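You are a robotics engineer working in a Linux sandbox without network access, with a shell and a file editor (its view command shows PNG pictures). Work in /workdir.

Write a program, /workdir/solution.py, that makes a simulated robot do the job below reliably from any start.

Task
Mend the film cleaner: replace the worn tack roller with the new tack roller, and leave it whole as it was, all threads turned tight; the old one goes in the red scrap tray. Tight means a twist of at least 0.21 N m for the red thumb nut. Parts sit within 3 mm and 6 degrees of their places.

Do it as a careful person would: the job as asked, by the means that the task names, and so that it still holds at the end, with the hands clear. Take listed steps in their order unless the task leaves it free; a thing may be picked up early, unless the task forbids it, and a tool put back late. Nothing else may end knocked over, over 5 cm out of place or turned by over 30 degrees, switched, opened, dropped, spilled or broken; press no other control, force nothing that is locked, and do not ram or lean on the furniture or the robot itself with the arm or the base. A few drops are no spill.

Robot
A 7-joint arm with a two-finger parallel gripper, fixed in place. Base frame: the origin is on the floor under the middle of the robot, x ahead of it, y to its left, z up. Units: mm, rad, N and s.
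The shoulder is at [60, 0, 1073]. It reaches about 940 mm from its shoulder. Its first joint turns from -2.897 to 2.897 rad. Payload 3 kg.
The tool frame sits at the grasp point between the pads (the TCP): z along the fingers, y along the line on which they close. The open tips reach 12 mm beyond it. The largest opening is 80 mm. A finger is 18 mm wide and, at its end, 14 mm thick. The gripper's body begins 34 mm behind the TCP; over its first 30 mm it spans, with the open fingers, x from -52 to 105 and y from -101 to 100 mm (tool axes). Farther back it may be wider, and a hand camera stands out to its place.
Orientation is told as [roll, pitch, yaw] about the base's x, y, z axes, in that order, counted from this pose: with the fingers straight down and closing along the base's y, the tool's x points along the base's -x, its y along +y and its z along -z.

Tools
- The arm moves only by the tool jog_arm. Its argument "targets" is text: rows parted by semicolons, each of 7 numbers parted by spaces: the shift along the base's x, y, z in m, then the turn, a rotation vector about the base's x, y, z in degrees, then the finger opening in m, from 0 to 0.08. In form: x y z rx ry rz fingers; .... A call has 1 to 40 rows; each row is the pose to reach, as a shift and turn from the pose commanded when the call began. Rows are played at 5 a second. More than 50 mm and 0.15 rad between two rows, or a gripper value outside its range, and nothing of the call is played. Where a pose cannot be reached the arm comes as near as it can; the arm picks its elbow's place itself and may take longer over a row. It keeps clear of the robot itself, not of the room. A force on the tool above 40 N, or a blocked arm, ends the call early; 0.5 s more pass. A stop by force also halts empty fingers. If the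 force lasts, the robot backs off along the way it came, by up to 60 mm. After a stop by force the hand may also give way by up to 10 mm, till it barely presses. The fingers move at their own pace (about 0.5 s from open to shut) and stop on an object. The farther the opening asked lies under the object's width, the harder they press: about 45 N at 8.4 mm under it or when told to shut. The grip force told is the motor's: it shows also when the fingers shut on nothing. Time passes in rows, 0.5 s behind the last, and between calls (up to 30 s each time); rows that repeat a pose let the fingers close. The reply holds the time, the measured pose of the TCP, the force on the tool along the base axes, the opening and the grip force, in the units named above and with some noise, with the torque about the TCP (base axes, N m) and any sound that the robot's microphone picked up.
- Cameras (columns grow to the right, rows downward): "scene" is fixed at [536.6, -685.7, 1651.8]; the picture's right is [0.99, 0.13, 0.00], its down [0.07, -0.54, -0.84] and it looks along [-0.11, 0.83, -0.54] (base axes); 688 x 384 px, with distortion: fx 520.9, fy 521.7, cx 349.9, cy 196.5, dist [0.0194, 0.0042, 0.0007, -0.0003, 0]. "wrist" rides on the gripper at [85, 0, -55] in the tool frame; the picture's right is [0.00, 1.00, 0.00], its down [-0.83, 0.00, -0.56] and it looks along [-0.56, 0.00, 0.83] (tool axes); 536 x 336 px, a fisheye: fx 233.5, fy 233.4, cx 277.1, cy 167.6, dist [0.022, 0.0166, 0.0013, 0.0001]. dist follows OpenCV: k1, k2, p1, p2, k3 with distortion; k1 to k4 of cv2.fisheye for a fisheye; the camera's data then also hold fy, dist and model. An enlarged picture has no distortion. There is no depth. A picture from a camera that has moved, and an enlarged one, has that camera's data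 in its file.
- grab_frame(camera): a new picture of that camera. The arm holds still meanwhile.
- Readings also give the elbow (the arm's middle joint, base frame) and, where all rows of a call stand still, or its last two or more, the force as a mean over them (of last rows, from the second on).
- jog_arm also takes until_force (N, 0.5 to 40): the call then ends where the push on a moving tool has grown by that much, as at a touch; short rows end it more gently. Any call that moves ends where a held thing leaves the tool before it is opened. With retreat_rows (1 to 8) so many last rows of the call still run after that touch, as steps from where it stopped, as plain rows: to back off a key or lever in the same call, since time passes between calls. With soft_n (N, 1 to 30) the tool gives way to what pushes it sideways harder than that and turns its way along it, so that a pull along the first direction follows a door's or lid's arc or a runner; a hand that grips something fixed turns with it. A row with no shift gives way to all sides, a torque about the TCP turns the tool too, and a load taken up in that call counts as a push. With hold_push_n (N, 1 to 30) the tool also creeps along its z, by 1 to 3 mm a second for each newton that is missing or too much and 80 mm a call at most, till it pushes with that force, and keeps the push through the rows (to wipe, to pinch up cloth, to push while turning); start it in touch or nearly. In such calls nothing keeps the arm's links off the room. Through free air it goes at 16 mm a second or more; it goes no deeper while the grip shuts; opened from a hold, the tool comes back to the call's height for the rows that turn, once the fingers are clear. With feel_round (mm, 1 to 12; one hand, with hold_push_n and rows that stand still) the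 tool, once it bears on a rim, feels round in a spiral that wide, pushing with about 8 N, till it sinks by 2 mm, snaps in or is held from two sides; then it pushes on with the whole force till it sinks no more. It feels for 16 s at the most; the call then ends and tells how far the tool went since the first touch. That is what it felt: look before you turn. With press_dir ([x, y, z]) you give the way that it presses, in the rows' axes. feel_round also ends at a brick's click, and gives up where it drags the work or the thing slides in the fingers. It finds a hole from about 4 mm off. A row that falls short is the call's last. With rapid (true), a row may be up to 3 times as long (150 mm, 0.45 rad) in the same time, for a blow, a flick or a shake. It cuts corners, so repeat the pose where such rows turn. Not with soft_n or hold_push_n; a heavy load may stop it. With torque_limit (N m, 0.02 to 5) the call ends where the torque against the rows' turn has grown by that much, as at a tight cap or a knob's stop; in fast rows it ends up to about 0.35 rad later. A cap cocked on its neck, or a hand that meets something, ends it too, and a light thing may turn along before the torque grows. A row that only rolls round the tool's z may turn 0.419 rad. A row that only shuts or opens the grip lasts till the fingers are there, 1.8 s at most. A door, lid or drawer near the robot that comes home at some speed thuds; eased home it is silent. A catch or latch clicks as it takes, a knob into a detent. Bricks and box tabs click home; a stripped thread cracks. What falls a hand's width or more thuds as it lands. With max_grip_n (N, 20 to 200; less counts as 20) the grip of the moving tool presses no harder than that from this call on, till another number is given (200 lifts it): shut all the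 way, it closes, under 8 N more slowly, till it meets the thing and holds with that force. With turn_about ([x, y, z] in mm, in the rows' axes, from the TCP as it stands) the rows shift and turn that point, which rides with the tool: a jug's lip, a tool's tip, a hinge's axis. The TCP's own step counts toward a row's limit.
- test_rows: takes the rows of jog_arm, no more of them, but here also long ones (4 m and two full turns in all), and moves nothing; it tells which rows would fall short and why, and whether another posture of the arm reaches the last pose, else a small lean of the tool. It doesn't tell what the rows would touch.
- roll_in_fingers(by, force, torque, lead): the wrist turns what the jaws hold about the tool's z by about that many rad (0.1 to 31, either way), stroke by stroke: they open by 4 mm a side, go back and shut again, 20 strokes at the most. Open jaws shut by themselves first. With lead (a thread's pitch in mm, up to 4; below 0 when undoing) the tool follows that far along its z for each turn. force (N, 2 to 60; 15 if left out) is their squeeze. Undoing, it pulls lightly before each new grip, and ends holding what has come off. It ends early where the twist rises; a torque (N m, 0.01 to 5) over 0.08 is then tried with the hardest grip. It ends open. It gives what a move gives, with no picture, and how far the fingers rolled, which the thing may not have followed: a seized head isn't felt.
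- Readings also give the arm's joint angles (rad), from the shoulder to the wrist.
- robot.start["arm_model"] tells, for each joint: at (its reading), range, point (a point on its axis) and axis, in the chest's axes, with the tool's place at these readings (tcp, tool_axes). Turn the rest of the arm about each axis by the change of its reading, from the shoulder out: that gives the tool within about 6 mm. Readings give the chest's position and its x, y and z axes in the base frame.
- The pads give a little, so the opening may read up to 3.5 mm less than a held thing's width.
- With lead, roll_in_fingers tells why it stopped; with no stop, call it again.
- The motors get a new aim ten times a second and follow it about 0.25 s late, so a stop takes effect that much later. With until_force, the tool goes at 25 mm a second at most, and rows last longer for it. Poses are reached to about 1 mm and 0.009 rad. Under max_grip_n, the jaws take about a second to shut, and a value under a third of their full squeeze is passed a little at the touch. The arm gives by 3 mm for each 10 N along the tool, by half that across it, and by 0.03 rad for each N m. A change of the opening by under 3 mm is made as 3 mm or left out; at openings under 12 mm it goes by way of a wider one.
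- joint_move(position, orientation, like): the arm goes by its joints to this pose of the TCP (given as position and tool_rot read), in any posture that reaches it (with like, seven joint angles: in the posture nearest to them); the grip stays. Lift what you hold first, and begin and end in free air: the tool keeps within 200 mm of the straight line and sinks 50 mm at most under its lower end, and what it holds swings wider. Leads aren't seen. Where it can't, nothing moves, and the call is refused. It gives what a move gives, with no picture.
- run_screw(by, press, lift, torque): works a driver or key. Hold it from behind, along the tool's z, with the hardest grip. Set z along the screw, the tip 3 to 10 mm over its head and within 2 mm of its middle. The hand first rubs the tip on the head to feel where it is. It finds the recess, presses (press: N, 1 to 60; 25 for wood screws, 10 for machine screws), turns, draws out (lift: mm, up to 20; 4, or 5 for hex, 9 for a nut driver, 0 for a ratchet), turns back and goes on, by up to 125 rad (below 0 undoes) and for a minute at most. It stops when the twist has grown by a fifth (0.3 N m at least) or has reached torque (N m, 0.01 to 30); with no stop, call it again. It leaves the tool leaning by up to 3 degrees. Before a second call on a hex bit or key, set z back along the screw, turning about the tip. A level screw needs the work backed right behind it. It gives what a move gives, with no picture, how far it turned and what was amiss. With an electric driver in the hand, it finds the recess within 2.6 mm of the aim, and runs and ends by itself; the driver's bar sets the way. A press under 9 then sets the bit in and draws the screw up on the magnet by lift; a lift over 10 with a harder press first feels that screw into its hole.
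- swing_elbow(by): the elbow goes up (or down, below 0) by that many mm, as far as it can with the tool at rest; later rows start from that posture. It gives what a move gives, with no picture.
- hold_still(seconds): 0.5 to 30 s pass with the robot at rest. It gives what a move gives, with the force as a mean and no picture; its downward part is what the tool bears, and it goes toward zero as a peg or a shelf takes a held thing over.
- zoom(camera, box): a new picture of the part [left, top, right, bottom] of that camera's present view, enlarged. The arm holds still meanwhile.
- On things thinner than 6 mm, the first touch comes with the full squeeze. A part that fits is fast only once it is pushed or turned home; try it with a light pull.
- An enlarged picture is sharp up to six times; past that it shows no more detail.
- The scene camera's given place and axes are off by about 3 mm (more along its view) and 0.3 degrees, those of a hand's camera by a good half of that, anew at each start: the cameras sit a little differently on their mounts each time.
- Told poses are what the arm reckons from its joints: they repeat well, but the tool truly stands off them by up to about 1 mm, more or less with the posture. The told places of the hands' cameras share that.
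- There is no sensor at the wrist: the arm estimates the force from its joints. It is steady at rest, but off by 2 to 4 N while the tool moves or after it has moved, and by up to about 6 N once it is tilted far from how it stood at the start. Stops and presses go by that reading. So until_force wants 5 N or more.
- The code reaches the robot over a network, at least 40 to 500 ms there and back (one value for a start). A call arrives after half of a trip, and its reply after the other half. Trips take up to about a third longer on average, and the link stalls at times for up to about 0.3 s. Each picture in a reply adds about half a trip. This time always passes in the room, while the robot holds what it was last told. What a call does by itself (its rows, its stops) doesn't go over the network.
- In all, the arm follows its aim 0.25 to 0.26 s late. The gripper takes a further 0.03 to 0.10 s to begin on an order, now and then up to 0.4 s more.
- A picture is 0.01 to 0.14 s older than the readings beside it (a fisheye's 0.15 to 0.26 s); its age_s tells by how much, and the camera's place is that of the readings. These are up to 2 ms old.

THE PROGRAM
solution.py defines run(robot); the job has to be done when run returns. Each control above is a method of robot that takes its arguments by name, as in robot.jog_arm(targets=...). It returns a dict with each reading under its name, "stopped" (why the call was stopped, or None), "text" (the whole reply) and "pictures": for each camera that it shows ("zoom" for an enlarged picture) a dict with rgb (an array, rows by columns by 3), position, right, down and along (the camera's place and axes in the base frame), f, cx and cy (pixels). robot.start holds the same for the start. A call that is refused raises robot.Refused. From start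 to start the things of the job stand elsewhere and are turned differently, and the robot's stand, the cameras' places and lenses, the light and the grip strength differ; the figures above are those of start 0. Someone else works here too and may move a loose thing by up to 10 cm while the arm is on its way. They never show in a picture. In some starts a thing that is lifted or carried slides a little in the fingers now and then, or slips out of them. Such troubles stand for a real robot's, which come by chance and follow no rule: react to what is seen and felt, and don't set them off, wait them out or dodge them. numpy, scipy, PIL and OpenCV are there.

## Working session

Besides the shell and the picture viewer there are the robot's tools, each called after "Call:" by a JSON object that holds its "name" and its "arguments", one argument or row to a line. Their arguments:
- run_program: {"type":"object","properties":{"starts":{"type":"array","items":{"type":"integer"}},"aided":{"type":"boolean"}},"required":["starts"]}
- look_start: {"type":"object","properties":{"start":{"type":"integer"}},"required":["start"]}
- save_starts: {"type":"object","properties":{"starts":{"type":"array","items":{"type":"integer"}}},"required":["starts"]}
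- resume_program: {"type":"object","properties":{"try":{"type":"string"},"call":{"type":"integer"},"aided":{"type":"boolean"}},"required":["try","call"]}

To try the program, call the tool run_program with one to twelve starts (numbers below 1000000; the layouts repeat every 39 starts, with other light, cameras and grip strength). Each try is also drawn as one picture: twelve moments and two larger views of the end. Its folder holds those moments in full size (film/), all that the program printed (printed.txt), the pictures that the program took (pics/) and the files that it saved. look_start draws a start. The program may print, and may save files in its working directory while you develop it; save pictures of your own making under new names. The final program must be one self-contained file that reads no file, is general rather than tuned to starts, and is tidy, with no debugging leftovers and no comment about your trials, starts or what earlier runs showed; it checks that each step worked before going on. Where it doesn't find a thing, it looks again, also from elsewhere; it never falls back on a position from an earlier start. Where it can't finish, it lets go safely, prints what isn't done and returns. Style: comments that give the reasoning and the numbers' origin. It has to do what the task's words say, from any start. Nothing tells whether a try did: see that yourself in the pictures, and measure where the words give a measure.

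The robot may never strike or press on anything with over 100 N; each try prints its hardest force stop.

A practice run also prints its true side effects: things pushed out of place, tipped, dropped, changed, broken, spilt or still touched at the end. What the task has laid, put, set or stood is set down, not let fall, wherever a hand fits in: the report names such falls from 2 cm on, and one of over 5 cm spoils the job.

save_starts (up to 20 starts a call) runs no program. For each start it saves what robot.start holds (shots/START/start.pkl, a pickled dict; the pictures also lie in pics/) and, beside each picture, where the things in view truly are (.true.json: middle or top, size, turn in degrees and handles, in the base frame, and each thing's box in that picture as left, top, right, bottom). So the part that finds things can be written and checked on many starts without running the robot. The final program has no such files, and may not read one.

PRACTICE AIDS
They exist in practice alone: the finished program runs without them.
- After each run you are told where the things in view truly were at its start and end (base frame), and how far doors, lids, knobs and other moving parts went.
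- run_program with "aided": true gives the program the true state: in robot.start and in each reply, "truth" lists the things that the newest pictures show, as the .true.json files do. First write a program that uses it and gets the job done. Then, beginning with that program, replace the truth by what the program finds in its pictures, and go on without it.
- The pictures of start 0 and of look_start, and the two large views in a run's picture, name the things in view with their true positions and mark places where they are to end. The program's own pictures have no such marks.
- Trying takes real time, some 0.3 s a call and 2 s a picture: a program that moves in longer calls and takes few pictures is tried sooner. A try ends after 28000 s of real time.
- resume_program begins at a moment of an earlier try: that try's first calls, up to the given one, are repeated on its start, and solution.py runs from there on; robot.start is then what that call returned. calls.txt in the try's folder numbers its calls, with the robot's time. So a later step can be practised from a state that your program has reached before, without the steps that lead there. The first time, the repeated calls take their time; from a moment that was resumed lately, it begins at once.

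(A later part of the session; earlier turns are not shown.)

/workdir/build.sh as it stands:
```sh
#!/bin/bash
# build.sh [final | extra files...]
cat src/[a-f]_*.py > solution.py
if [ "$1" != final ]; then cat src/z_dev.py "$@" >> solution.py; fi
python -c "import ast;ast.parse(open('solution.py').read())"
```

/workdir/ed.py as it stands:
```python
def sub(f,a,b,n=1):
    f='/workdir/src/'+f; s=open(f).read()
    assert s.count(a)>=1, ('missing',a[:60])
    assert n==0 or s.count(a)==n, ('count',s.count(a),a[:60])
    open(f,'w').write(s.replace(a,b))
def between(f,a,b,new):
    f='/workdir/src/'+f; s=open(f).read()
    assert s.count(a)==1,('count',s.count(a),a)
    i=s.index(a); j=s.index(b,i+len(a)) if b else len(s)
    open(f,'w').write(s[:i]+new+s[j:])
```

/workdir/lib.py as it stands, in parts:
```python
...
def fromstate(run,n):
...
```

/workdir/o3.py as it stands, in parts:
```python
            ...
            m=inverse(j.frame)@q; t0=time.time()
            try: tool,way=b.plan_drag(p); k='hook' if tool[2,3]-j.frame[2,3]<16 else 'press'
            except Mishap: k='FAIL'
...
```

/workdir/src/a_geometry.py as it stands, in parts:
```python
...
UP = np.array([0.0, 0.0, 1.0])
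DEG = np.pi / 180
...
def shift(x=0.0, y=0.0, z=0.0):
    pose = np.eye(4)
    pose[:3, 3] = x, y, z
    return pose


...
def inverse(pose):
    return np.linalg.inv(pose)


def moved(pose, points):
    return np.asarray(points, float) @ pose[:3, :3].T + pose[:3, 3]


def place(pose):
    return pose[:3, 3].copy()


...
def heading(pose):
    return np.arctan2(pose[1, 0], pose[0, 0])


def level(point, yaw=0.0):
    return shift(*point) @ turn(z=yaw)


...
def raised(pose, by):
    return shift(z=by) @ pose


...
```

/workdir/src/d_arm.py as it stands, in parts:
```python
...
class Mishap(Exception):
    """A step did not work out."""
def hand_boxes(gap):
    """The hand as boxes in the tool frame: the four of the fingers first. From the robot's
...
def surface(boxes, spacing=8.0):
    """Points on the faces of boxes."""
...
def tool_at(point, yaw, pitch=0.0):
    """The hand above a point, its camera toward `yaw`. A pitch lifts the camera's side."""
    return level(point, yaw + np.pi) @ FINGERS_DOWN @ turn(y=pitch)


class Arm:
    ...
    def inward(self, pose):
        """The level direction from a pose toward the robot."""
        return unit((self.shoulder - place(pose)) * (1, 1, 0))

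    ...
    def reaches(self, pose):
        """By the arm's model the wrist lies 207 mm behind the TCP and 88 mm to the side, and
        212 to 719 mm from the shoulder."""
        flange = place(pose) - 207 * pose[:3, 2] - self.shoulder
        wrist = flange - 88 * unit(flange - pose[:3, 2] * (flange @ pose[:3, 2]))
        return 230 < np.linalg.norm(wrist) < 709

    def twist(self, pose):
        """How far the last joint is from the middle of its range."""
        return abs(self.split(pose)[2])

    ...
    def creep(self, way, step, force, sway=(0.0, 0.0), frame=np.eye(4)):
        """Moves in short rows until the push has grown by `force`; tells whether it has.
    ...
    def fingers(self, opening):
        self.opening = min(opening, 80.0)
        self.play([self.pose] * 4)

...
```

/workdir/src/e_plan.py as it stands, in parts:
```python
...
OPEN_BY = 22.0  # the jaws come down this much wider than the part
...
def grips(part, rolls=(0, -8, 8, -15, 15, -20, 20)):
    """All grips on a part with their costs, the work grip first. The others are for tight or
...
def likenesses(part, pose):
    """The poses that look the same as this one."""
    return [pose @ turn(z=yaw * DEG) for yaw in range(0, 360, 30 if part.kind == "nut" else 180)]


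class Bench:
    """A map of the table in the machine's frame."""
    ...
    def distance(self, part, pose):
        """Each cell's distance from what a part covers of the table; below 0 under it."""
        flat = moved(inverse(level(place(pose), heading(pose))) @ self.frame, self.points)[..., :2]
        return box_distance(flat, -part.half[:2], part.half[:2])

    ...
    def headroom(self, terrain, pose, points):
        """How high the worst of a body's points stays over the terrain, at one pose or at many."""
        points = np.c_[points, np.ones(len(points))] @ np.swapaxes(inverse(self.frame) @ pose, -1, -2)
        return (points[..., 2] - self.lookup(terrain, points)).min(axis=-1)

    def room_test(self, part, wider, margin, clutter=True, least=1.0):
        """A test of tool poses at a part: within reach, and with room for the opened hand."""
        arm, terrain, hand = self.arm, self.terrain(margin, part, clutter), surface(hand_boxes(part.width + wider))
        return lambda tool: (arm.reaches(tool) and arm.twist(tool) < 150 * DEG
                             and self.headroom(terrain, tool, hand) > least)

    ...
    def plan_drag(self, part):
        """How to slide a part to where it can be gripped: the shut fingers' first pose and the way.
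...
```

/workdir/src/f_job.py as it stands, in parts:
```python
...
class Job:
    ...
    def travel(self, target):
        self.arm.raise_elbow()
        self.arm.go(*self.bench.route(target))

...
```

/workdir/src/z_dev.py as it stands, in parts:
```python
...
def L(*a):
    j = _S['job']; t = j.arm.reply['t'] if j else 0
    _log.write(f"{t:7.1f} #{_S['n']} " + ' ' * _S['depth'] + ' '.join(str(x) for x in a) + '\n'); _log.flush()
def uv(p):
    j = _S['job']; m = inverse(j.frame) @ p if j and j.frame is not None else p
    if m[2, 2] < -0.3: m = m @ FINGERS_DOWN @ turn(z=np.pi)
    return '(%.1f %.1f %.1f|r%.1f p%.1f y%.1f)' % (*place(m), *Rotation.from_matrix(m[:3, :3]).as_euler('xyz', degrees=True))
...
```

```bash
cd /workdir; python - <<'E'
from ed import *
between('e_plan.py','    def plan_drag(self, part):','    def plan_parking','''    def plan_drag(self, part):
        """How to slide a part to where it can be gripped: the shut fingers' first pose and the way.

        They hook behind it with their tips 2.5 mm over the table. Where there is no gap for
        that, they press on its top (3 mm too deep gives 10 N), leaning outward if it is far.
        """
        arm, (_, side, top) = self.arm, part.half
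        terrain, hand, fits = self.terrain(3, part), surface(hand_boxes(0)), self.room_test(part, OPEN_BY, 6)
        holds = [same @ hold for same in likenesses(part, part.pose) for _, hold in grips(part)]
        contacts = (tool_at((0, -side - 11, 14.5 - top), 90 * DEG), tool_at((0, 0, top + 9), 90 * DEG),
                    tool_at((0, 0, top + 12), -90 * DEG, 40 * DEG))
        sides = likenesses(part, level(place(part.pose), heading(part.pose)))
        for contact, far, pose in itertools.product(contacts, (20, 35, 50, 70, 100, 140), sides):
            tool, way = pose @ contact, shift(*(pose[:3, 1] * far))
            free = not np.any(((terrain > 0) | self.floor)[self.distance(part, way @ pose) < 5])
            if (free and arm.reaches(tool) and arm.twist(tool) < 150 * DEG
                    and self.headroom(terrain, np.array([tool, way @ tool]), hand).min() > 1
                    and any(fits(way @ hold) for hold in holds)):
                return tool, way
        raise Mishap(f"the hand has no room at the {part.name}")

''')
between('e_plan.py','        # Close to the robot the arm is cramped.','        here = moved','''        # Close to the robot the arm is cramped; far out, a part that is moved gets out of reach.
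        away = np.linalg.norm(self.grid - moved(inverse(self.frame), self.arm.shoulder)[:2], axis=-1)
        price += 2 * np.maximum(0, 350 - away) + np.maximum(0, away - 700)
''')
E
(timeout 550 python o3.py 2 10 runs/026_* > o3b.txt 2>&1 & timeout 550 python o3.py 3 10 runs/031_* > o3c.txt 2>&1; wait); cat o3[bc].txt
cat > x4.py <<'E'

# force a drag before the first pick of each part; contact kind by start
_pp = Bench.plan_pick; _dragged = set(); _kind = {}
def _plan(b, part, wanted):
    return None if part.name not in _dragged else _pp(b, part, wanted)
Bench.plan_pick = _plan
_dr = Job.drag
def _drag(j, part):
    _dragged.add(part.name); k = (int(abs(j.arm.robot.start['position'][0]) * 10) + len(_dragged)) % 3
    prod = itertools.product
    def product(*a, **kw):
        if len(a) == 3 and a[1] == (20, 35, 50, 70, 100, 140): a = (a[0][k:k + 1], (50, 35), a[2])
        return prod(*a, **kw)
    itertools.product = product
    try: _dr(j, part); L('DRAGGED', part.name, 'kind', k, 'want', uv(part.pose))
    except Mishap as e: L('NODRAG', part.name, k, e)
    finally: itertools.product = prod
Job.drag = _drag
E
./build.sh x4.py; awk 'length>120{print FILENAME": "FNR": "length}' src/[a-f]_*.py
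```

```text
026_start7 new [-346.  164.] 52 FAIL 0.6s dist 922
026_start7 new [-412.  139.] 62 FAIL 0.6s dist 926
026_start7 new [-369.  127.] 49 FAIL 0.6s dist 898
[(('bar', 'hook'), 3), (('bar', 'pick'), 64), (('bar', 'press'), 5), (('new', 'FAIL'), 3), (('new', 'pick'), 69), (('nut', 'pick'), 72), (('white', 'pick'), 72)]
031_start202 new [-424.  152.] 61 FAIL 0.5s dist 944
031_start202 new [-414.  167.] 57 FAIL 0.5s dist 953
031_start202 new [-336.  142.] 55 FAIL 0.6s dist 897
031_start206 bar [-469.  -35.] -90 FAIL 0.5s dist 878
031_start207 new [-348.  149.] 57 FAIL 0.6s dist 909
031_start211 bar [-333.   35.] 44 FAIL 0.6s dist 825
031_start211 bar [-348.    2.] 44 FAIL 0.5s dist 810
[(('bar', 'FAIL'), 3), (('bar', 'hook'), 7), (('bar', 'pick'), 55), (('bar', 'press'), 7), (('new', 'FAIL'), 4), (('new', 'pick'), 68), (('nut', 'pick'), 60), (('white', 'pick'), 71), (('white', 'press'), 1)]
```

Call:
{"name": "run_program", "arguments": {
  "starts": [207,209,212,211,206,218],
  "aided": true
}}

```text
start 207: the program ran to its end; ended at 1592 s after 392 calls; force stops 1, the hardest at 40 N; side effects: none; picture: runs/032_start207/film.png
truly, at the start (base frame, mm): new tack roller middle [268.0, 789.0, 758.0], turned 10.0 degrees; white adhesive roll middle [435.0, 527.0, 837.0], turned -45.0 degrees; yellow bridge bar middle [435.0, 527.0, 862.0], turned -45.0 degrees; red thumb nut middle [356.0, 606.0, 877.0], turned -45.0 degrees; red thumb nut middle [514.0, 448.0, 877.0], turned -45.0 degrees; worn tack roller middle [435.0, 527.0, 801.0], turned -45.0 degrees; red scrap tray top [661.0, 343.0, 744.0], turned -45.0 degrees
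truly, at the end (base frame, mm): new tack roller middle [434.0, 527.0, 801.0], turned -45.0 degrees; white adhesive roll middle [435.0, 526.0, 837.0], turned -45.0 degrees; yellow bridge bar middle [435.0, 527.0, 862.0], turned -45.0 degrees; red thumb nut middle [356.0, 606.0, 877.0], turned -44.0 degrees; red thumb nut middle [514.0, 448.0, 877.0], turned -20.0 degrees; worn tack roller middle [662.0, 343.0, 762.0], turned 142.0 degrees; red scrap tray top [662.0, 343.0, 744.0], turned -45.0 degrees
Done: take off the left thumb nut.
Done: take off the right thumb nut.
Done: take off the bridge bar.
Done: take off the white adhesive roll.
Done: lay the worn tack roller in the tray.
Done: put in the new tack roller.
Done: put in the white adhesive roll.
Done: put in the bridge bar.
Done: tighten the left thumb nut.
Done: tighten the right thumb nut.

start 209: the program ran to its end; ended at 1531 s after 398 calls; force stops 0; side effects: none; picture: runs/032_start209/film.png
truly, at the start (base frame, mm): new tack roller middle [270.0, 793.0, 758.0], turned -106.0 degrees; white adhesive roll middle [470.0, 491.0, 837.0], turned -45.0 degrees; yellow bridge bar middle [470.0, 491.0, 862.0], turned -45.0 degrees; red thumb nut middle [391.0, 571.0, 877.0], turned -45.0 degrees; red thumb nut middle [549.0, 412.0, 877.0], turned -45.0 degrees; worn tack roller middle [470.0, 491.0, 801.0], turned -45.0 degrees; red scrap tray top [697.0, 308.0, 744.0], turned -45.0 degrees
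truly, at the end (base frame, mm): new tack roller middle [470.0, 492.0, 801.0], turned 135.0 degrees; white adhesive roll middle [470.0, 491.0, 837.0], turned -45.0 degrees; yellow bridge bar middle [471.0, 492.0, 862.0], turned -45.0 degrees; red thumb nut middle [391.0, 571.0, 877.0], turned -47.0 degrees; red thumb nut middle [549.0, 412.0, 877.0], turned -23.0 degrees; worn tack roller middle [697.0, 308.0, 762.0], turned -52.0 degrees; red scrap tray top [697.0, 308.0, 744.0], turned -45.0 degrees
Done: take off the left thumb nut.
Done: take off the right thumb nut.
Done: take off the bridge bar.
Done: take off the white adhesive roll.
Done: lay the worn tack roller in the tray.
Done: put in the new tack roller.
Done: put in the white adhesive roll.
Done: put in the bridge bar.
Done: tighten the left thumb nut.
Done: tighten the right thumb nut.

start 212: the program ran to its end; ended at 1528 s after 409 calls; force stops 0; side effects: none; picture: runs/032_start212/film.png
truly, at the start (base frame, mm): new tack roller middle [456.0, 666.0, 758.0], turned -29.0 degrees; white adhesive roll middle [541.0, 421.0, 837.0], turned -45.0 degrees; yellow bridge bar middle [541.0, 421.0, 862.0], turned -45.0 degrees; red thumb nut middle [462.0, 500.0, 877.0], turned -45.0 degrees; red thumb nut middle [620.0, 342.0, 877.0], turned -45.0 degrees; worn tack roller middle [541.0, 421.0, 801.0], turned -45.0 degrees; red scrap tray top [767.0, 237.0, 744.0], turned -45.0 degrees
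truly, at the end (base frame, mm): new tack roller middle [541.0, 421.0, 801.0], turned -45.0 degrees; white adhesive roll middle [541.0, 421.0, 837.0], turned -45.0 degrees; yellow bridge bar middle [543.0, 421.0, 862.0], turned -45.0 degrees; red thumb nut middle [462.0, 500.0, 877.0], turned -31.0 degrees; red thumb nut middle [620.0, 342.0, 877.0], turned -21.0 degrees; worn tack roller middle [768.0, 238.0, 762.0], turned -52.0 degrees; red scrap tray top [768.0, 237.0, 744.0], turned -45.0 degrees
Done: take off the left thumb nut.
Done: take off the right thumb nut.
Trying again: the bridge bar is not in the fingers.
Done: take off the bridge bar.
Done: take off the white adhesive roll.
Done: lay the worn tack roller in the tray.
Done: put in the new tack roller.
Done: put in the white adhesive roll.
Done: put in the bridge bar.
Done: tighten the left thumb nut.
Done: tighten the right thumb nut.

start 211: the program ran to its end; ended at 1506 s after 396 calls; force stops 0; side effects: none; picture: runs/032_start211/film.png
truly, at the start (base frame, mm): new tack roller middle [29.0, 661.0, 758.0], turned 3.0 degrees; white adhesive roll middle [329.0, 562.0, 837.0], turned -45.0 degrees; yellow bridge bar middle [329.0, 562.0, 862.0], turned -45.0 degrees; red thumb nut middle [250.0, 641.0, 877.0], turned -45.0 degrees; red thumb nut middle [408.0, 483.0, 877.0], turned -45.0 degrees; worn tack roller middle [329.0, 562.0, 801.0], turned -45.0 degrees; red scrap tray top [555.0, 378.0, 744.0], turned -45.0 degrees; red scrap tray middle [555.0, 378.0, 755.0], turned -45.0 degrees; test lever middle [657.0, 240.0, 759.0], turned -44.0 degrees; test lever middle [692.0, 205.0, 759.0], turned -47.0 degrees
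truly, at the end (base frame, mm): new tack roller middle [329.0, 562.0, 801.0], turned -45.0 degrees; white adhesive roll middle [329.0, 563.0, 837.0], turned 135.0 degrees; yellow bridge bar middle [329.0, 562.0, 862.0], turned -45.0 degrees; red thumb nut middle [250.0, 641.0, 877.0], turned -94.0 degrees; red thumb nut middle [408.0, 483.0, 877.0], turned 132.0 degrees; worn tack roller middle [556.0, 379.0, 762.0], turned 135.0 degrees; red scrap tray top [555.0, 379.0, 744.0], turned -45.0 degrees; leaflet middle [537.0, 686.0, 873.0], turned -44.0 degrees
Done: take off the left thumb nut.
Done: take off the right thumb nut.
Done: take off the bridge bar.
Done: take off the white adhesive roll.
Done: lay the worn tack roller in the tray.
Done: put in the new tack roller.
Done: put in the white adhesive roll.
Done: put in the bridge bar.
Done: tighten the left thumb nut.
Done: tighten the right thumb nut.

start 206: the program ran to its end; ended at 1532 s after 396 calls; force stops 0; side effects: none; picture: runs/032_start206/film.png
truly, at the start (base frame, mm): new tack roller middle [287.0, 669.0, 758.0], turned 163.0 degrees; white adhesive roll middle [541.0, 562.0, 837.0], turned -45.0 degrees; yellow bridge bar middle [541.0, 562.0, 862.0], turned -45.0 degrees; red thumb nut middle [462.0, 641.0, 877.0], turned -45.0 degrees; red thumb nut middle [620.0, 483.0, 877.0], turned -45.0 degrees; worn tack roller middle [541.0, 562.0, 801.0], turned -45.0 degrees; red scrap tray top [767.0, 378.0, 744.0], turned -45.0 degrees
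truly, at the end (base frame, mm): new tack roller middle [541.0, 562.0, 801.0], turned 135.0 degrees; white adhesive roll middle [541.0, 563.0, 837.0], turned -45.0 degrees; yellow bridge bar middle [541.0, 563.0, 862.0], turned -45.0 degrees; red thumb nut middle [462.0, 641.0, 877.0], turned -49.0 degrees; red thumb nut middle [620.0, 483.0, 877.0], turned -23.0 degrees; worn tack roller middle [761.0, 371.0, 762.0], turned -45.0 degrees; red scrap tray top [767.0, 378.0, 744.0], turned -45.0 degrees
Done: take off the left thumb nut.
Done: take off the right thumb nut.
Trying again: the bridge bar is not in the fingers.
Done: take off the bridge bar.
Done: take off the white adhesive roll.
Done: lay the worn tack roller in the tray.
Done: put in the new tack roller.
Done: put in the white adhesive roll.
Done: put in the bridge bar.
Done: tighten the left thumb nut.
Done: tighten the right thumb nut.

start 218: the program ran to its end; ended at 1518 s after 396 calls; force stops 0; side effects: none; picture: runs/032_start218/film.png
truly, at the start (base frame, mm): new tack roller middle [766.0, 81.0, 758.0], turned -96.0 degrees; white adhesive roll middle [630.0, -85.0, 837.0], turned -90.0 degrees; yellow bridge bar middle [630.0, -85.0, 862.0], turned -90.0 degrees; red thumb nut middle [630.0, 27.0, 877.0], turned -90.0 degrees; red thumb nut middle [630.0, -197.0, 877.0], turned -90.0 degrees; worn tack roller middle [630.0, -85.0, 801.0], turned -90.0 degrees; red scrap tray top [660.0, -375.0, 744.0], turned -90.0 degrees
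truly, at the end (base frame, mm): new tack roller middle [630.0, -85.0, 801.0], turned -90.0 degrees; white adhesive roll middle [630.0, -84.0, 837.0], turned -90.0 degrees; yellow bridge bar middle [630.0, -85.0, 862.0], turned -90.0 degrees; red thumb nut middle [630.0, 27.0, 877.0], turned 118.0 degrees; red thumb nut middle [630.0, -197.0, 877.0], turned 135.0 degrees; worn tack roller middle [660.0, -376.0, 762.0], turned -97.0 degrees; red scrap tray top [660.0, -375.0, 744.0], turned -90.0 degrees
Done: take off the left thumb nut.
Done: take off the right thumb nut.
Done: take off the bridge bar.
Done: take off the white adhesive roll.
Done: lay the worn tack roller in the tray.
Done: put in the new tack roller.
Done: put in the white adhesive roll.
Done: put in the bridge bar.
Done: tighten the left thumb nut.
Done: tighten the right thumb nut.
```

```bash
cd /workdir; for d in runs/032_*; do echo == $d; grep -A8 "DRAGGED\|NODRAG" $d/log.txt | grep "DRAG\|spot" | awk '/DRAG/{print; n=0; next} n++<1' | sed -E 's/^ *[0-9.]+ #[0-9]+ +//; s/\|r[-0-9.]+ p[-0-9.]+//g; s/\([0-9., ]+\) n [0-9]+//' | cut -c1-150; done; grep -B8 -A2 "passed its limit" runs/032_start207/log.txt | cut -c1-200
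```

```text
== runs/032_start206
NODRAG new tack roller 0 the hand has no room at the new tack roller
spot new tack roller True (-254.7 -103.5 18.0 y28.1)  ['T(-255 -104 18 y208 t0)']
DRAGGED white adhesive roll kind 1 want (-240.0 -174.8 18.0 y-0.1)
spot white adhesive roll True (-240.6 -175.3 18.0 y-3.6)  ['T(-241 -175 18 y-4 t0)']
NODRAG bridge bar 2 the hand has no room at the bridge bar
spot bridge bar True (90.6 -195.2 6.0 y0.1)  ['T(90 -196 6 y0 t0)']
DRAGGED left thumb nut kind 0 want (-153.4 -177.1 8.5 y43.7)
spot left thumb nut True (-150.3 -174.8 8.5 y46.3)  ['T(-151 -175 9 y29 t0)', 'T(194 -119 9 y45 t0)']
DRAGGED right thumb nut kind 1 want (159.1 -154.1 8.5 y43.7)
spot right thumb nut True (159.0 -153.4 8.5 y45.7)  ['T(-112 -0 137 y-4 t0)', 'T(158 -154 9 y45 t0)']
== runs/032_start207
NODRAG new tack roller 0 the hand has no room at the new tack roller
spot new tack roller True (-303.3 68.1 18.0 y54.7)  ['T(-303 67 18 y55 t0)']
DRAGGED white adhesive roll kind 1 want (299.7 -230.0 18.0 y-0.1)
spot white adhesive roll True (299.9 -228.4 18.0 y-1.8)  ['T(299 -229 18 y-2 t0)']
DRAGGED bridge bar kind 2 want (-104.8 -214.9 6.0 y0.1)
spot bridge bar True (-104.5 -179.1 6.0 y0.1)  ['T(-105 -179 6 y0 t0)']
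DRAGGED left thumb nut kind 0 want (-277.3 -94.1 8.5 y43.1)
spot left thumb nut True (-274.6 -92.9 8.5 y46.0)  ['T(-275 -93 9 y28 t0)', 'T(120 -150 9 y45 t0)']
DRAGGED right thumb nut kind 1 want (71.9 -165.0 8.5 y47.0)
spot right thumb nut True (73.3 -164.4 8.5 y43.8)  ['T(-112 0 137 y1 t0)', 'T(73 -164 9 y45 t0)']
== runs/032_start209
NODRAG new tack roller 0 the hand has no room at the new tack roller
spot new tack roller True (-354.1 71.1 18.0 y118.6)  ['T(-355 72 19 y-61 t0)']
DRAGGED white adhesive roll kind 1 want (-314.8 -130.8 18.0 y0.1)
spot white adhesive roll True (-315.6 -132.0 18.0 y-7.6)  ['T(-316 -133 19 y-8 t0)']
DRAGGED bridge bar kind 2 want (-14.1 -215.0 6.0 y0.1)
spot bridge bar True (-15.2 -194.1 6.0 y3.7)  ['T(-16 -194 7 y4 t0)']
DRAGGED left thumb nut kind 0 want (-273.7 -74.0 8.5 y46.4)
spot left thumb nut True (-271.6 -72.2 8.5 y47.4)  ['T(-273 -72 10 y31 t0)', 'T(194 -120 10 y45 t0)']
DRAGGED right thumb nut kind 1 want (158.3 -155.4 8.5 y43.3)
spot right thumb nut True (158.6 -154.0 8.5 y45.3)  ['T(-113 0 138 y-2 t0)', 'T(158 -154 10 y45 t0)']
== runs/032_start211
NODRAG new tack roller 0 the hand has no room at the new tack roller
spot new tack roller True (-282.1 -141.0 18.0 y47.6)  ['T(-282 -142 18 y48 t0)']
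DRAGGED white adhesive roll kind 1 want (270.5 -85.6 18.0 y-0.0)
spot white adhesive roll True (270.0 -86.7 18.0 y-4.6)  ['T(270 -87 18 y-4 t0)']
DRAGGED bridge bar kind 2 want (270.4 -160.0 6.0 y0.1)
spot bridge bar True (270.6 -202.8 6.0 y-0.1)  ['T(270 -203 6 y-0 t0)']
DRAGGED left thumb nut kind 0 want (-139.5 -129.2 8.5 y42.9)
spot left thumb nut True (-139.1 -131.5 8.5 y45.7)  ['T(-139 -133 9 y28 t0)', 'T(104 -151 9 y220 t0)']
DRAGGED right thumb nut kind 1 want (56.2 -162.2 8.5 y43.7)
spot right thumb nut True (56.4 -161.0 8.5 y43.6)  ['T(-111 -0 137 y-49 t0)', 'T(55 -162 9 y220 t0)']
== runs/032_start212
DRAGGED bridge bar kind 0 want (-118.4 -228.6 6.0 y-0.2)
spot bridge bar True (-118.4 -225.9 6.0 y-0.2)  ['T(-119 -226 6 y-0 t0)']
NODRAG new tack roller 1 the hand has no room at the new tack roller
spot new tack roller True (-233.3 114.5 18.0 y16.4)  ['T(-232 114 18 y16 t0)']
DRAGGED white adhesive roll kind 2 want (285.3 -85.7 18.0 y-0.3)
spot white adhesive roll True (285.1 -113.1 18.0 y0.5)  ['T(286 -114 18 y1 t0)']
DRAGGED left thumb nut kind 0 want (-288.0 -88.2 8.5 y44.5)
spot left thumb nut True (-284.7 -87.0 8.5 y43.3)  ['T(-284 -87 9 y60 t0)', 'T(106 -150 9 y56 t0)']
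DRAGGED right thumb nut kind 1 want (57.1 -162.8 8.5 y44.7)
spot right thumb nut True (56.7 -162.8 8.5 y46.2)  ['T(-111 1 137 y14 t0)', 'T(56 -163 9 y56 t0)']
== runs/032_start218
NODRAG new tack roller 2 the hand has no room at the new tack roller
spot new tack roller True (-166.0 136.1 18.0 y173.9)  ['T(-166 136 19 y-6 t0)']
DRAGGED white adhesive roll kind 0 want (-299.1 -56.0 18.0 y-0.0)
spot white adhesive roll True (-299.6 -58.6 18.0 y0.1)  ['T(-300 -59 19 y0 t0)']
DRAGGED bridge bar kind 1 want (-14.5 -214.7 6.0 y0.4)
spot bridge bar True (-14.6 -213.1 6.0 y0.8)  ['T(-15 -214 7 y1 t0)']
DRAGGED left thumb nut kind 2 want (-305.5 31.5 8.5 y89.0)
spot left thumb nut True (-305.2 32.4 8.5 y91.9)  ['T(-306 32 10 y225 t0)', 'T(194 -119 10 y249 t0)']
DRAGGED right thumb nut kind 0 want (145.0 -118.4 8.5 y89.2)
spot right thumb nut True (148.5 -118.4 8.5 y92.2)  ['T(-112 0 138 y208 t0)', 'T(148 -119 10 y254 t0)']
  952.0 #252 ===== bridge bar
  952.0 #252 pick bridge bar (86.9 -658.7 -731.8|r0.0 p0.0 y45.1)
  952.0 #252  route 3 179 (-104.3 -179.5 175.0|r0.0 p-20.0 y-90.0)
  957.2 #255  spot bridge bar True (-104.9 -179.9 6.0|r0.0 p0.0 y0.1) (1.0, 1.0) n 2 ['T(-105 -179 6 y0 t0)']
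  957.2 #255  drag bridge bar
  957.2 #255   plan_drag (-104.9 -179.9 24.0|r0.0 p-40.0 y90.1) [-24.74 -24.76   0.  ]
  957.2 #255   route 3 79 (-104.9 -179.9 79.0|r0.0 p-40.0 y90.1)
  969.9 #257   settle (-104.3 -180.0 79.5|r0.3 p-40.1 y89.6) want (-104.9 -179.9 79.0|r0.0 p-40.0 y90.1) j3 -0.298
  969.9 #258   > jog_arm {'until_force': 15} stopped in row 28: the force on the tool passed its limit at [] [2.5, 1.3, 1.3] 0.0  z 767.2 j3,7 [-0.229, -0.206]  976.3
  985.7 #261  DRAGGED bridge bar kind 2 want (-104.8 -214.9 6.0|r0.0 p0.0 y0.1)
  985.7 #261  plan_pick (-74.8 -214.9 14.5|r0.0 p0.0 y0.1) 61.8
```

```bash
cd /workdir; cat > a.py <<'E'
from lib import *
for run in sorted(glob.glob('runs/032_*')):
    ns=sorted(int(f[-8:-4]) for f in glob.glob(run+'/state*.pkl'))
    j=fromstate(run,ns[5]); b,a=j.bench,j.arm; p=j.new; T=b.terrain(3,p); hand=surface(hand_boxes(0))
    for pose in likenesses(p,level(place(p.pose),heading(p.pose))):
        tool=pose@tool_at((0,0,27),90*DEG); way=shift(*(pose[:3,1]*50))
        print(run[-3:],'max under',T[b.distance(p,way@pose)<5].max(),'reach',a.reaches(tool),'twist %.0f'%(a.twist(tool)/DEG),'head',b.headroom(T,np.array([tool,way@tool]),hand),'dist %.0f'%np.linalg.norm((place(pose)-a.shoulder)[:2]))
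E
python a.py
```

```text
206 max under 31.770509831248425 reach True twist 137 head [33.  10.5] dist 706
206 max under 36.0 reach True twist 43 head [33. 33.] dist 706
207 max under 36.21320343559643 reach False twist 159 head [33.    1.23] dist 816
207 max under 0.0 reach False twist 21 head [33. 33.] dist 816
209 max under 25.606601717798213 reach False twist 136 head [33.  10.5] dist 818
209 max under 0.0 reach False twist 44 head [33. 33.] dist 818
211 max under 45.92329219213245 reach True twist 135 head [33.   -3.21] dist 662
211 max under 0.0 reach True twist 45 head [33. 33.] dist 662
212 max under 42.04163456597992 reach True twist 137 head [33. 33.] dist 774
212 max under 52.5 reach True twist 43 head [33.   32.18] dist 774
218 max under 60.0 reach True twist 58 head [33.    1.23] dist 710
218 max under 37.5 reach True twist 122 head [33.   18.15] dist 710
```

```bash
cd /workdir; python - <<'E'
from ed import *
between('e_plan.py','    def plan_drag(self, part):','    def plan_parking','''    def plan_drag(self, part):
        """How to slide a part to where it can be gripped: the shut fingers' first pose and the way.

        Their tips press on its top, with 10 N for being 3 mm too deep; the pads hold on it
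        better than it does on the table. Ways toward the robot come first.
        """
        arm, hand = self.arm, surface(hand_boxes(0))
        holds = [same @ hold for same in likenesses(part, part.pose) for _, hold in grips(part)]
        tools = [pose @ tool_at((0, 0, part.half[2] + 9), 90 * DEG)
                 for pose in likenesses(part, level(place(part.pose), heading(part.pose)))]
        tools = [tool for tool in tools if arm.reaches(tool) and arm.twist(tool) < 150 * DEG]
        tools.sort(key=lambda tool: -tool[:3, 0] @ arm.inward(tool))
        for clutter in (True, False):
            terrain, fits = self.terrain(3, part, clutter), self.room_test(part, OPEN_BY, 6, clutter)
            for far, tool in itertools.product((20, 35, 50, 70, 100), tools):
                way = shift(*(tool[:3, 0] * far))
                if (not np.any(((terrain > 0) | self.floor)[self.distance(part, way @ part.pose) < 5])
                        and self.headroom(terrain, np.array([tool, way @ tool]), hand).min() > 1
                        and any(fits(way @ hold) for hold in holds)):
                    return tool, way
        raise Mishap(f"the hand has no room at the {part.name}")

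''')
between('f_job.py','''        arm.opening = 0.0
        self.travel(raised(tool, 55))''','        part.pose = way @ part.pose','''        arm.opening = 0.0
        self.travel(raised(tool, 20))
        arm.creep(place(tool) - place(arm.pose), 1, 15)
        arm.creep(place(way), 2, 25)
        arm.creep(UP * 40, 5, 20)
        arm.fingers(80)
''')
E
sed -i "s/k='hook' if tool\[2,3\]-j.frame\[2,3\]<16 else 'press'/k='press'/" o3.py
(timeout 550 python o3.py 5 5 runs/032_* runs/030_start1[2-3]* > o3b.txt 2>&1 & timeout 550 python o3.py 4 5 runs/029_* > o3c.txt 2>&1; wait); cat o3[bc].txt; ./build.sh
```

```text
032_start207 new [-382.  119.] 57 FAIL 0.4s dist 901
032_start207 new [-369.  117.] 59 FAIL 0.5s dist 893
[(('bar', 'pick'), 65), (('bar', 'press'), 7), (('new', 'FAIL'), 2), (('new', 'pick'), 64), (('nut', 'pick'), 72), (('white', 'pick'), 69), (('white', 'press'), 3)]
[(('bar', 'pick'), 70), (('bar', 'press'), 2), (('new', 'pick'), 68), (('nut', 'pick'), 72), (('white', 'pick'), 68), (('white', 'press'), 4)]
```

Call:
{"name": "run_program", "arguments": {
  "starts": [300,301,302,303,304,305,306,307,308,309,310,311],
  "aided": false
}}

```text
start 300: the program ran to its end; ended at 833 s after 222 calls; force stops 0; side effects: none; picture: runs/033_start300/film.png
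truly, at the start (base frame, mm): new tack roller middle [362.0, 753.0, 758.0], turned 103.0 degrees; white adhesive roll middle [541.0, 562.0, 837.0], turned -45.0 degrees; yellow bridge bar middle [541.0, 562.0, 862.0], turned -45.0 degrees; red thumb nut middle [462.0, 641.0, 877.0], turned -45.0 degrees; red thumb nut middle [620.0, 483.0, 877.0], turned -45.0 degrees; worn tack roller middle [541.0, 562.0, 801.0], turned -45.0 degrees; red scrap tray top [684.0, 412.0, 747.0], turned -135.0 degrees
truly, at the end (base frame, mm): new tack roller middle [420.0, 827.0, 758.0], turned 103.0 degrees; white adhesive roll middle [530.0, 276.0, 758.0], turned -45.0 degrees; yellow bridge bar middle [191.0, 637.0, 746.0], turned -45.0 degrees; red thumb nut middle [350.0, 521.0, 749.0], turned -12.0 degrees; red thumb nut middle [478.0, 414.0, 749.0], turned 0.0 degrees; worn tack roller middle [681.0, 403.0, 765.0], turned -134.0 degrees; red scrap tray top [684.0, 412.0, 747.0], turned -135.0 degrees; red scrap tray middle [685.0, 412.0, 759.0], turned -135.0 degrees
Done: take off the left thumb nut.
Done: take off the right thumb nut.
Done: take off the bridge bar.
Done: take off the white adhesive roll.
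Done: lay the worn tack roller in the tray.
Trying again: the hand has no room at the new tack roller.
Trying again: the hand has no room at the new tack roller.
Trying again: the hand has no room at the new tack roller.
Trying again: the hand has no room at the new tack roller.
Trying again: the hand has no room at the new tack roller.
Trying again: the hand has no room at the new tack roller.
Trying again: the hand has no room at the new tack roller.
Trying again: the hand has no room at the new tack roller.
Stopped: the new tack roller could not be brought to its place. Not done: put in the new tack roller; put in the white adhesive roll; put in the bridge bar; tighten the left thumb nut; tighten the right thumb nut.

start 301: the program ran to its end; ended at 1494 s after 397 calls; force stops 0; side effects: none; picture: runs/033_start301/film.png
truly, at the start (base frame, mm): new tack roller middle [201.0, 544.0, 758.0], turned -154.0 degrees; white adhesive roll middle [470.0, 421.0, 837.0], turned -45.0 degrees; yellow bridge bar middle [470.0, 421.0, 862.0], turned -45.0 degrees; red thumb nut middle [391.0, 500.0, 877.0], turned -45.0 degrees; red thumb nut middle [549.0, 342.0, 877.0], turned -45.0 degrees; worn tack roller middle [470.0, 421.0, 801.0], turned -45.0 degrees; red scrap tray top [697.0, 237.0, 744.0], turned -45.0 degrees
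truly, at the end (base frame, mm): new tack roller middle [470.0, 421.0, 801.0], turned -45.0 degrees; white adhesive roll middle [470.0, 421.0, 837.0], turned -45.0 degrees; yellow bridge bar middle [470.0, 421.0, 862.0], turned -45.0 degrees; red thumb nut middle [391.0, 500.0, 877.0], turned 116.0 degrees; red thumb nut middle [549.0, 342.0, 877.0], turned -18.0 degrees; worn tack roller middle [691.0, 231.0, 762.0], turned -45.0 degrees; red scrap tray top [697.0, 237.0, 744.0], turned -45.0 degrees
Trying again: the left thumb nut is not in the fingers.
Done: take off the left thumb nut.
Done: take off the right thumb nut.
Done: take off the bridge bar.
Done: take off the white adhesive roll.
Done: lay the worn tack roller in the tray.
Done: put in the new tack roller.
Trying again: the white adhesive roll is not in the fingers.
Done: put in the white adhesive roll.
Done: put in the bridge bar.
Trying again: the left thumb nut is not in the fingers.
Trying again: the left thumb nut is not in the fingers.
Done: tighten the left thumb nut.
Done: tighten the right thumb nut.

start 302: the program ran to its end; ended at 1321 s after 321 calls; force stops 0; side effects: none; picture: runs/033_start302/film.png
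truly, at the start (base frame, mm): new tack roller middle [389.0, 716.0, 758.0], turned 53.0 degrees; white adhesive roll middle [576.0, 456.0, 837.0], turned -45.0 degrees; yellow bridge bar middle [576.0, 456.0, 862.0], turned -45.0 degrees; red thumb nut middle [497.0, 535.0, 877.0], turned -45.0 degrees; red thumb nut middle [655.0, 377.0, 877.0], turned -45.0 degrees; worn tack roller middle [576.0, 456.0, 801.0], turned -45.0 degrees; red scrap tray top [803.0, 272.0, 744.0], turned -45.0 degrees
truly, at the end (base frame, mm): new tack roller middle [576.0, 456.0, 801.0], turned -45.0 degrees; white adhesive roll middle [577.0, 456.0, 837.0], turned -45.0 degrees; yellow bridge bar middle [576.0, 456.0, 862.0], turned -45.0 degrees; red thumb nut middle [497.0, 535.0, 877.0], turned -39.0 degrees; red thumb nut middle [655.0, 377.0, 877.0], turned -6.0 degrees; worn tack roller middle [804.0, 273.0, 762.0], turned -45.0 degrees; red scrap tray top [803.0, 272.0, 744.0], turned -45.0 degrees
Done: take off the left thumb nut.
Done: take off the right thumb nut.
Done: take off the bridge bar.
Done: take off the white adhesive roll.
Done: lay the worn tack roller in the tray.
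Done: put in the new tack roller.
Done: put in the white adhesive roll.
Done: put in the bridge bar.
Done: tighten the left thumb nut.
Done: tighten the right thumb nut.

start 303: the program ran to its end; ended at 1589 s after 402 calls; force stops 0; side effects: none; picture: runs/033_start303/film.png
truly, at the start (base frame, mm): new tack roller middle [254.0, 645.0, 758.0], turned 72.0 degrees; white adhesive roll middle [506.0, 456.0, 837.0], turned -45.0 degrees; yellow bridge bar middle [506.0, 456.0, 862.0], turned -45.0 degrees; red thumb nut middle [426.0, 535.0, 877.0], turned -45.0 degrees; red thumb nut middle [585.0, 377.0, 877.0], turned -45.0 degrees; worn tack roller middle [506.0, 456.0, 801.0], turned -45.0 degrees; red scrap tray top [732.0, 272.0, 744.0], turned -45.0 degrees
truly, at the end (base frame, mm): new tack roller middle [506.0, 456.0, 801.0], turned 135.0 degrees; white adhesive roll middle [506.0, 456.0, 837.0], turned -45.0 degrees; yellow bridge bar middle [506.0, 456.0, 862.0], turned -45.0 degrees; red thumb nut middle [426.0, 535.0, 877.0], turned 163.0 degrees; red thumb nut middle [585.0, 377.0, 877.0], turned -7.0 degrees; worn tack roller middle [733.0, 272.0, 762.0], turned -45.0 degrees; red scrap tray top [733.0, 272.0, 744.0], turned -45.0 degrees
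Done: take off the left thumb nut.
Done: take off the right thumb nut.
Done: take off the bridge bar.
Done: take off the white adhesive roll.
Done: lay the worn tack roller in the tray.
Trying again: the new tack roller is not in the fingers.
Done: put in the new tack roller.
Done: put in the white adhesive roll.
Done: put in the bridge bar.
Done: tighten the left thumb nut.
Done: tighten the right thumb nut.

start 304: the program ran to its end; ended at 1463 s after 668 calls; force stops 0; side effects: none; picture: runs/033_start304/film.png
truly, at the start (base frame, mm): new tack roller middle [478.0, 575.0, 758.0], turned -145.0 degrees; white adhesive roll middle [647.0, 456.0, 837.0], turned -45.0 degrees; yellow bridge bar middle [647.0, 456.0, 862.0], turned -45.0 degrees; red thumb nut middle [568.0, 535.0, 877.0], turned -45.0 degrees; red thumb nut middle [726.0, 377.0, 877.0], turned -45.0 degrees; worn tack roller middle [647.0, 456.0, 801.0], turned -45.0 degrees; red scrap tray top [873.0, 272.0, 744.0], turned -45.0 degrees
truly, at the end (base frame, mm): new tack roller middle [478.0, 575.0, 758.0], turned -145.0 degrees; white adhesive roll middle [244.0, 605.0, 758.0], turned -45.0 degrees; yellow bridge bar middle [573.0, 254.0, 746.0], turned -45.0 degrees; red thumb nut middle [457.0, 414.0, 749.0], turned 0.0 degrees; red thumb nut middle [700.0, 234.0, 749.0], turned 17.0 degrees; worn tack roller middle [764.0, 106.0, 758.0], turned -90.0 degrees; red scrap tray top [873.0, 272.0, 744.0], turned -45.0 degrees
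Done: take off the left thumb nut.
Done: take off the right thumb nut.
Done: take off the bridge bar.
Done: take off the white adhesive roll.
Trying again: the tray does not stay in one place.
Trying again: the tray does not stay in one place.
Trying again: the tray does not stay in one place.
Trying again: the tray does not stay in one place.
Trying again: the tray does not stay in one place.
Trying again: the tray does not stay in one place.
Trying again: the tray does not stay in one place.
Trying again: the tray does not stay in one place.
Stopped: the worn tack roller could not be brought to its place. Not done: lay the worn tack roller in the tray; put in the new tack roller; put in the white adhesive roll; put in the bridge bar; tighten the left thumb nut; tighten the right thumb nut.

start 305: the program ran to its end; ended at 1450 s after 342 calls; force stops 0; side effects: none; picture: runs/033_start305/film.png
truly, at the start (base frame, mm): new tack roller middle [194.0, 687.0, 758.0], turned 56.0 degrees; white adhesive roll middle [435.0, 527.0, 837.0], turned -45.0 degrees; yellow bridge bar middle [435.0, 527.0, 862.0], turned -45.0 degrees; red thumb nut middle [356.0, 606.0, 877.0], turned -45.0 degrees; red thumb nut middle [514.0, 448.0, 877.0], turned -45.0 degrees; worn tack roller middle [435.0, 527.0, 801.0], turned -45.0 degrees; red scrap tray top [661.0, 343.0, 744.0], turned -45.0 degrees
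truly, at the end (base frame, mm): new tack roller middle [435.0, 527.0, 801.0], turned 135.0 degrees; white adhesive roll middle [435.0, 527.0, 837.0], turned -45.0 degrees; yellow bridge bar middle [435.0, 527.0, 862.0], turned -45.0 degrees; red thumb nut middle [356.0, 606.0, 877.0], turned -53.0 degrees; red thumb nut middle [514.0, 448.0, 877.0], turned -28.0 degrees; worn tack roller middle [663.0, 342.0, 762.0], turned -45.0 degrees; red scrap tray top [661.0, 343.0, 744.0], turned -45.0 degrees; leaflet middle [644.0, 641.0, 873.0], turned -43.0 degrees
Done: take off the left thumb nut.
Done: take off the right thumb nut.
Done: take off the bridge bar.
Done: take off the white adhesive roll.
Done: lay the worn tack roller in the tray.
Done: put in the new tack roller.
Done: put in the white adhesive roll.
Done: put in the bridge bar.
Done: tighten the left thumb nut.
Done: tighten the right thumb nut.

start 306: the program ran to its end; ended at 1440 s after 345 calls; force stops 0; side effects: none; picture: runs/033_start306/film.png
truly, at the start (base frame, mm): new tack roller middle [355.0, 609.0, 758.0], turned 139.0 degrees; white adhesive roll middle [541.0, 421.0, 837.0], turned -45.0 degrees; yellow bridge bar middle [541.0, 421.0, 862.0], turned -45.0 degrees; red thumb nut middle [462.0, 500.0, 877.0], turned -45.0 degrees; red thumb nut middle [620.0, 342.0, 877.0], turned -45.0 degrees; worn tack roller middle [541.0, 421.0, 801.0], turned -45.0 degrees; red scrap tray top [767.0, 237.0, 744.0], turned -45.0 degrees
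truly, at the end (base frame, mm): new tack roller middle [541.0, 421.0, 801.0], turned 135.0 degrees; white adhesive roll middle [541.0, 421.0, 837.0], turned -45.0 degrees; yellow bridge bar middle [541.0, 421.0, 862.0], turned -45.0 degrees; red thumb nut middle [462.0, 500.0, 877.0], turned -45.0 degrees; red thumb nut middle [620.0, 342.0, 877.0], turned 6.0 degrees; worn tack roller middle [767.0, 236.0, 762.0], turned 128.0 degrees; red scrap tray top [767.0, 237.0, 744.0], turned -45.0 degrees; leaflet middle [594.0, 652.0, 873.0], turned -44.0 degrees
Done: take off the left thumb nut.
Done: take off the right thumb nut.
Done: take off the bridge bar.
Done: take off the white adhesive roll.
Done: lay the worn tack roller in the tray.
Done: put in the new tack roller.
Done: put in the white adhesive roll.
Done: put in the bridge bar.
Done: tighten the left thumb nut.
Done: tighten the right thumb nut.

start 307: the program ran to its end; ended at 1400 s after 329 calls; force stops 0; side effects: none; picture: runs/033_start307/film.png
truly, at the start (base frame, mm): new tack roller middle [260.0, 704.0, 758.0], turned -173.0 degrees; white adhesive roll middle [506.0, 527.0, 837.0], turned -45.0 degrees; yellow bridge bar middle [506.0, 527.0, 862.0], turned -45.0 degrees; red thumb nut middle [426.0, 606.0, 877.0], turned -45.0 degrees; red thumb nut middle [585.0, 448.0, 877.0], turned -45.0 degrees; worn tack roller middle [506.0, 527.0, 801.0], turned -45.0 degrees; red scrap tray top [732.0, 343.0, 744.0], turned -45.0 degrees
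truly, at the end (base frame, mm): new tack roller middle [506.0, 526.0, 801.0], turned 135.0 degrees; white adhesive roll middle [506.0, 527.0, 837.0], turned -45.0 degrees; yellow bridge bar middle [506.0, 527.0, 862.0], turned -45.0 degrees; red thumb nut middle [426.0, 606.0, 877.0], turned -13.0 degrees; red thumb nut middle [585.0, 448.0, 877.0], turned -26.0 degrees; worn tack roller middle [733.0, 343.0, 762.0], turned -38.0 degrees; red scrap tray top [732.0, 343.0, 744.0], turned -45.0 degrees
Done: take off the left thumb nut.
Done: take off the right thumb nut.
Done: take off the bridge bar.
Done: take off the white adhesive roll.
Done: lay the worn tack roller in the tray.
Done: put in the new tack roller.
Done: put in the white adhesive roll.
Done: put in the bridge bar.
Done: tighten the left thumb nut.
Done: tighten the right thumb nut.

start 308: the program ran to its end; ended at 1403 s after 342 calls; force stops 0; side effects: none; picture: runs/033_start308/film.png
truly, at the start (base frame, mm): new tack roller middle [337.0, 689.0, 758.0], turned 22.0 degrees; white adhesive roll middle [541.0, 491.0, 837.0], turned -45.0 degrees; yellow bridge bar middle [541.0, 491.0, 862.0], turned -45.0 degrees; red thumb nut middle [462.0, 571.0, 877.0], turned -45.0 degrees; red thumb nut middle [620.0, 412.0, 877.0], turned -45.0 degrees; worn tack roller middle [541.0, 491.0, 801.0], turned -45.0 degrees; red scrap tray top [767.0, 308.0, 744.0], turned -45.0 degrees
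truly, at the end (base frame, mm): new tack roller middle [541.0, 491.0, 801.0], turned -45.0 degrees; white adhesive roll middle [541.0, 492.0, 837.0], turned -45.0 degrees; yellow bridge bar middle [541.0, 492.0, 862.0], turned -45.0 degrees; red thumb nut middle [462.0, 571.0, 877.0], turned 110.0 degrees; red thumb nut middle [620.0, 412.0, 877.0], turned -24.0 degrees; worn tack roller middle [767.0, 307.0, 762.0], turned 128.0 degrees; red scrap tray top [767.0, 308.0, 744.0], turned -45.0 degrees
Done: take off the left thumb nut.
Done: take off the right thumb nut.
Done: take off the bridge bar.
Done: take off the white adhesive roll.
Done: lay the worn tack roller in the tray.
Done: put in the new tack roller.
Done: put in the white adhesive roll.
Done: put in the bridge bar.
Done: tighten the left thumb nut.
Done: tighten the right thumb nut.

start 309: the program ran to its end; ended at 1478 s after 347 calls; force stops 0; side effects: none; picture: runs/033_start309/film.png
truly, at the start (base frame, mm): new tack roller middle [362.0, 820.0, 758.0], turned -110.0 degrees; white adhesive roll middle [435.0, 527.0, 837.0], turned -45.0 degrees; yellow bridge bar middle [435.0, 527.0, 862.0], turned -45.0 degrees; red thumb nut middle [356.0, 606.0, 877.0], turned -45.0 degrees; red thumb nut middle [514.0, 448.0, 877.0], turned -45.0 degrees; worn tack roller middle [435.0, 527.0, 801.0], turned -45.0 degrees; red scrap tray top [661.0, 343.0, 744.0], turned -45.0 degrees
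truly, at the end (base frame, mm): new tack roller middle [435.0, 527.0, 801.0], turned 135.0 degrees; white adhesive roll middle [435.0, 527.0, 837.0], turned -45.0 degrees; yellow bridge bar middle [436.0, 527.0, 862.0], turned -45.0 degrees; red thumb nut middle [356.0, 606.0, 877.0], turned -63.0 degrees; red thumb nut middle [514.0, 448.0, 877.0], turned -17.0 degrees; worn tack roller middle [661.0, 342.0, 762.0], turned 127.0 degrees; red scrap tray top [661.0, 343.0, 744.0], turned -45.0 degrees; leaflet middle [645.0, 664.0, 873.0], turned -33.0 degrees
Done: take off the left thumb nut.
Done: take off the right thumb nut.
Done: take off the bridge bar.
Done: take off the white adhesive roll.
Done: lay the worn tack roller in the tray.
Done: put in the new tack roller.
Done: put in the white adhesive roll.
Done: put in the bridge bar.
Done: tighten the left thumb nut.
Done: tighten the right thumb nut.

start 310: the program ran to its end; ended at 1599 s after 406 calls; force stops 0; side effects: none; picture: runs/033_start310/film.png
truly, at the start (base frame, mm): new tack roller middle [723.0, 249.0, 758.0], turned -139.0 degrees; white adhesive roll middle [730.0, -85.0, 837.0], turned -90.0 degrees; yellow bridge bar middle [730.0, -85.0, 862.0], turned -90.0 degrees; red thumb nut middle [730.0, 27.0, 877.0], turned -90.0 degrees; red thumb nut middle [730.0, -197.0, 877.0], turned -90.0 degrees; worn tack roller middle [730.0, -85.0, 801.0], turned -90.0 degrees; red scrap tray top [740.0, -287.0, 748.0], turned 178.0 degrees
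truly, at the end (base frame, mm): new tack roller middle [730.0, -85.0, 801.0], turned -90.0 degrees; white adhesive roll middle [730.0, -85.0, 837.0], turned -90.0 degrees; yellow bridge bar middle [730.0, -85.0, 862.0], turned -90.0 degrees; red thumb nut middle [730.0, 27.0, 877.0], turned -71.0 degrees; red thumb nut middle [730.0, -197.0, 877.0], turned -54.0 degrees; worn tack roller middle [740.0, -286.0, 766.0], turned 178.0 degrees; red scrap tray top [740.0, -287.0, 748.0], turned 178.0 degrees; red scrap tray middle [740.0, -288.0, 759.0], turned 178.0 degrees
Done: take off the left thumb nut.
Done: take off the right thumb nut.
Done: take off the bridge bar.
Done: take off the white adhesive roll.
Done: lay the worn tack roller in the tray.
Done: put in the new tack roller.
Done: put in the white adhesive roll.
Done: put in the bridge bar.
Done: tighten the left thumb nut.
Done: tighten the right thumb nut.

start 311: the program ran to its end; ended at 1353 s after 308 calls; force stops 0; side effects: none; picture: runs/033_start311/film.png
truly, at the start (base frame, mm): new tack roller middle [263.0, 662.0, 758.0], turned -122.0 degrees; white adhesive roll middle [506.0, 598.0, 837.0], turned -45.0 degrees; yellow bridge bar middle [506.0, 598.0, 862.0], turned -45.0 degrees; red thumb nut middle [426.0, 677.0, 877.0], turned -45.0 degrees; red thumb nut middle [585.0, 518.0, 877.0], turned -45.0 degrees; worn tack roller middle [506.0, 598.0, 801.0], turned -45.0 degrees; red scrap tray top [732.0, 414.0, 744.0], turned -45.0 degrees
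truly, at the end (base frame, mm): new tack roller middle [505.0, 597.0, 801.0], turned -45.0 degrees; white adhesive roll middle [506.0, 597.0, 837.0], turned -45.0 degrees; yellow bridge bar middle [506.0, 598.0, 862.0], turned -45.0 degrees; red thumb nut middle [426.0, 677.0, 877.0], turned -49.0 degrees; red thumb nut middle [585.0, 518.0, 877.0], turned -30.0 degrees; worn tack roller middle [727.0, 407.0, 762.0], turned -45.0 degrees; red scrap tray top [732.0, 414.0, 744.0], turned -45.0 degrees
Done: take off the left thumb nut.
Done: take off the right thumb nut.
Done: take off the bridge bar.
Done: take off the white adhesive roll.
Done: lay the worn tack roller in the tray.
Done: put in the new tack roller.
Done: put in the white adhesive roll.
Done: put in the bridge bar.
Done: tighten the left thumb nut.
Done: tighten the right thumb nut.
```

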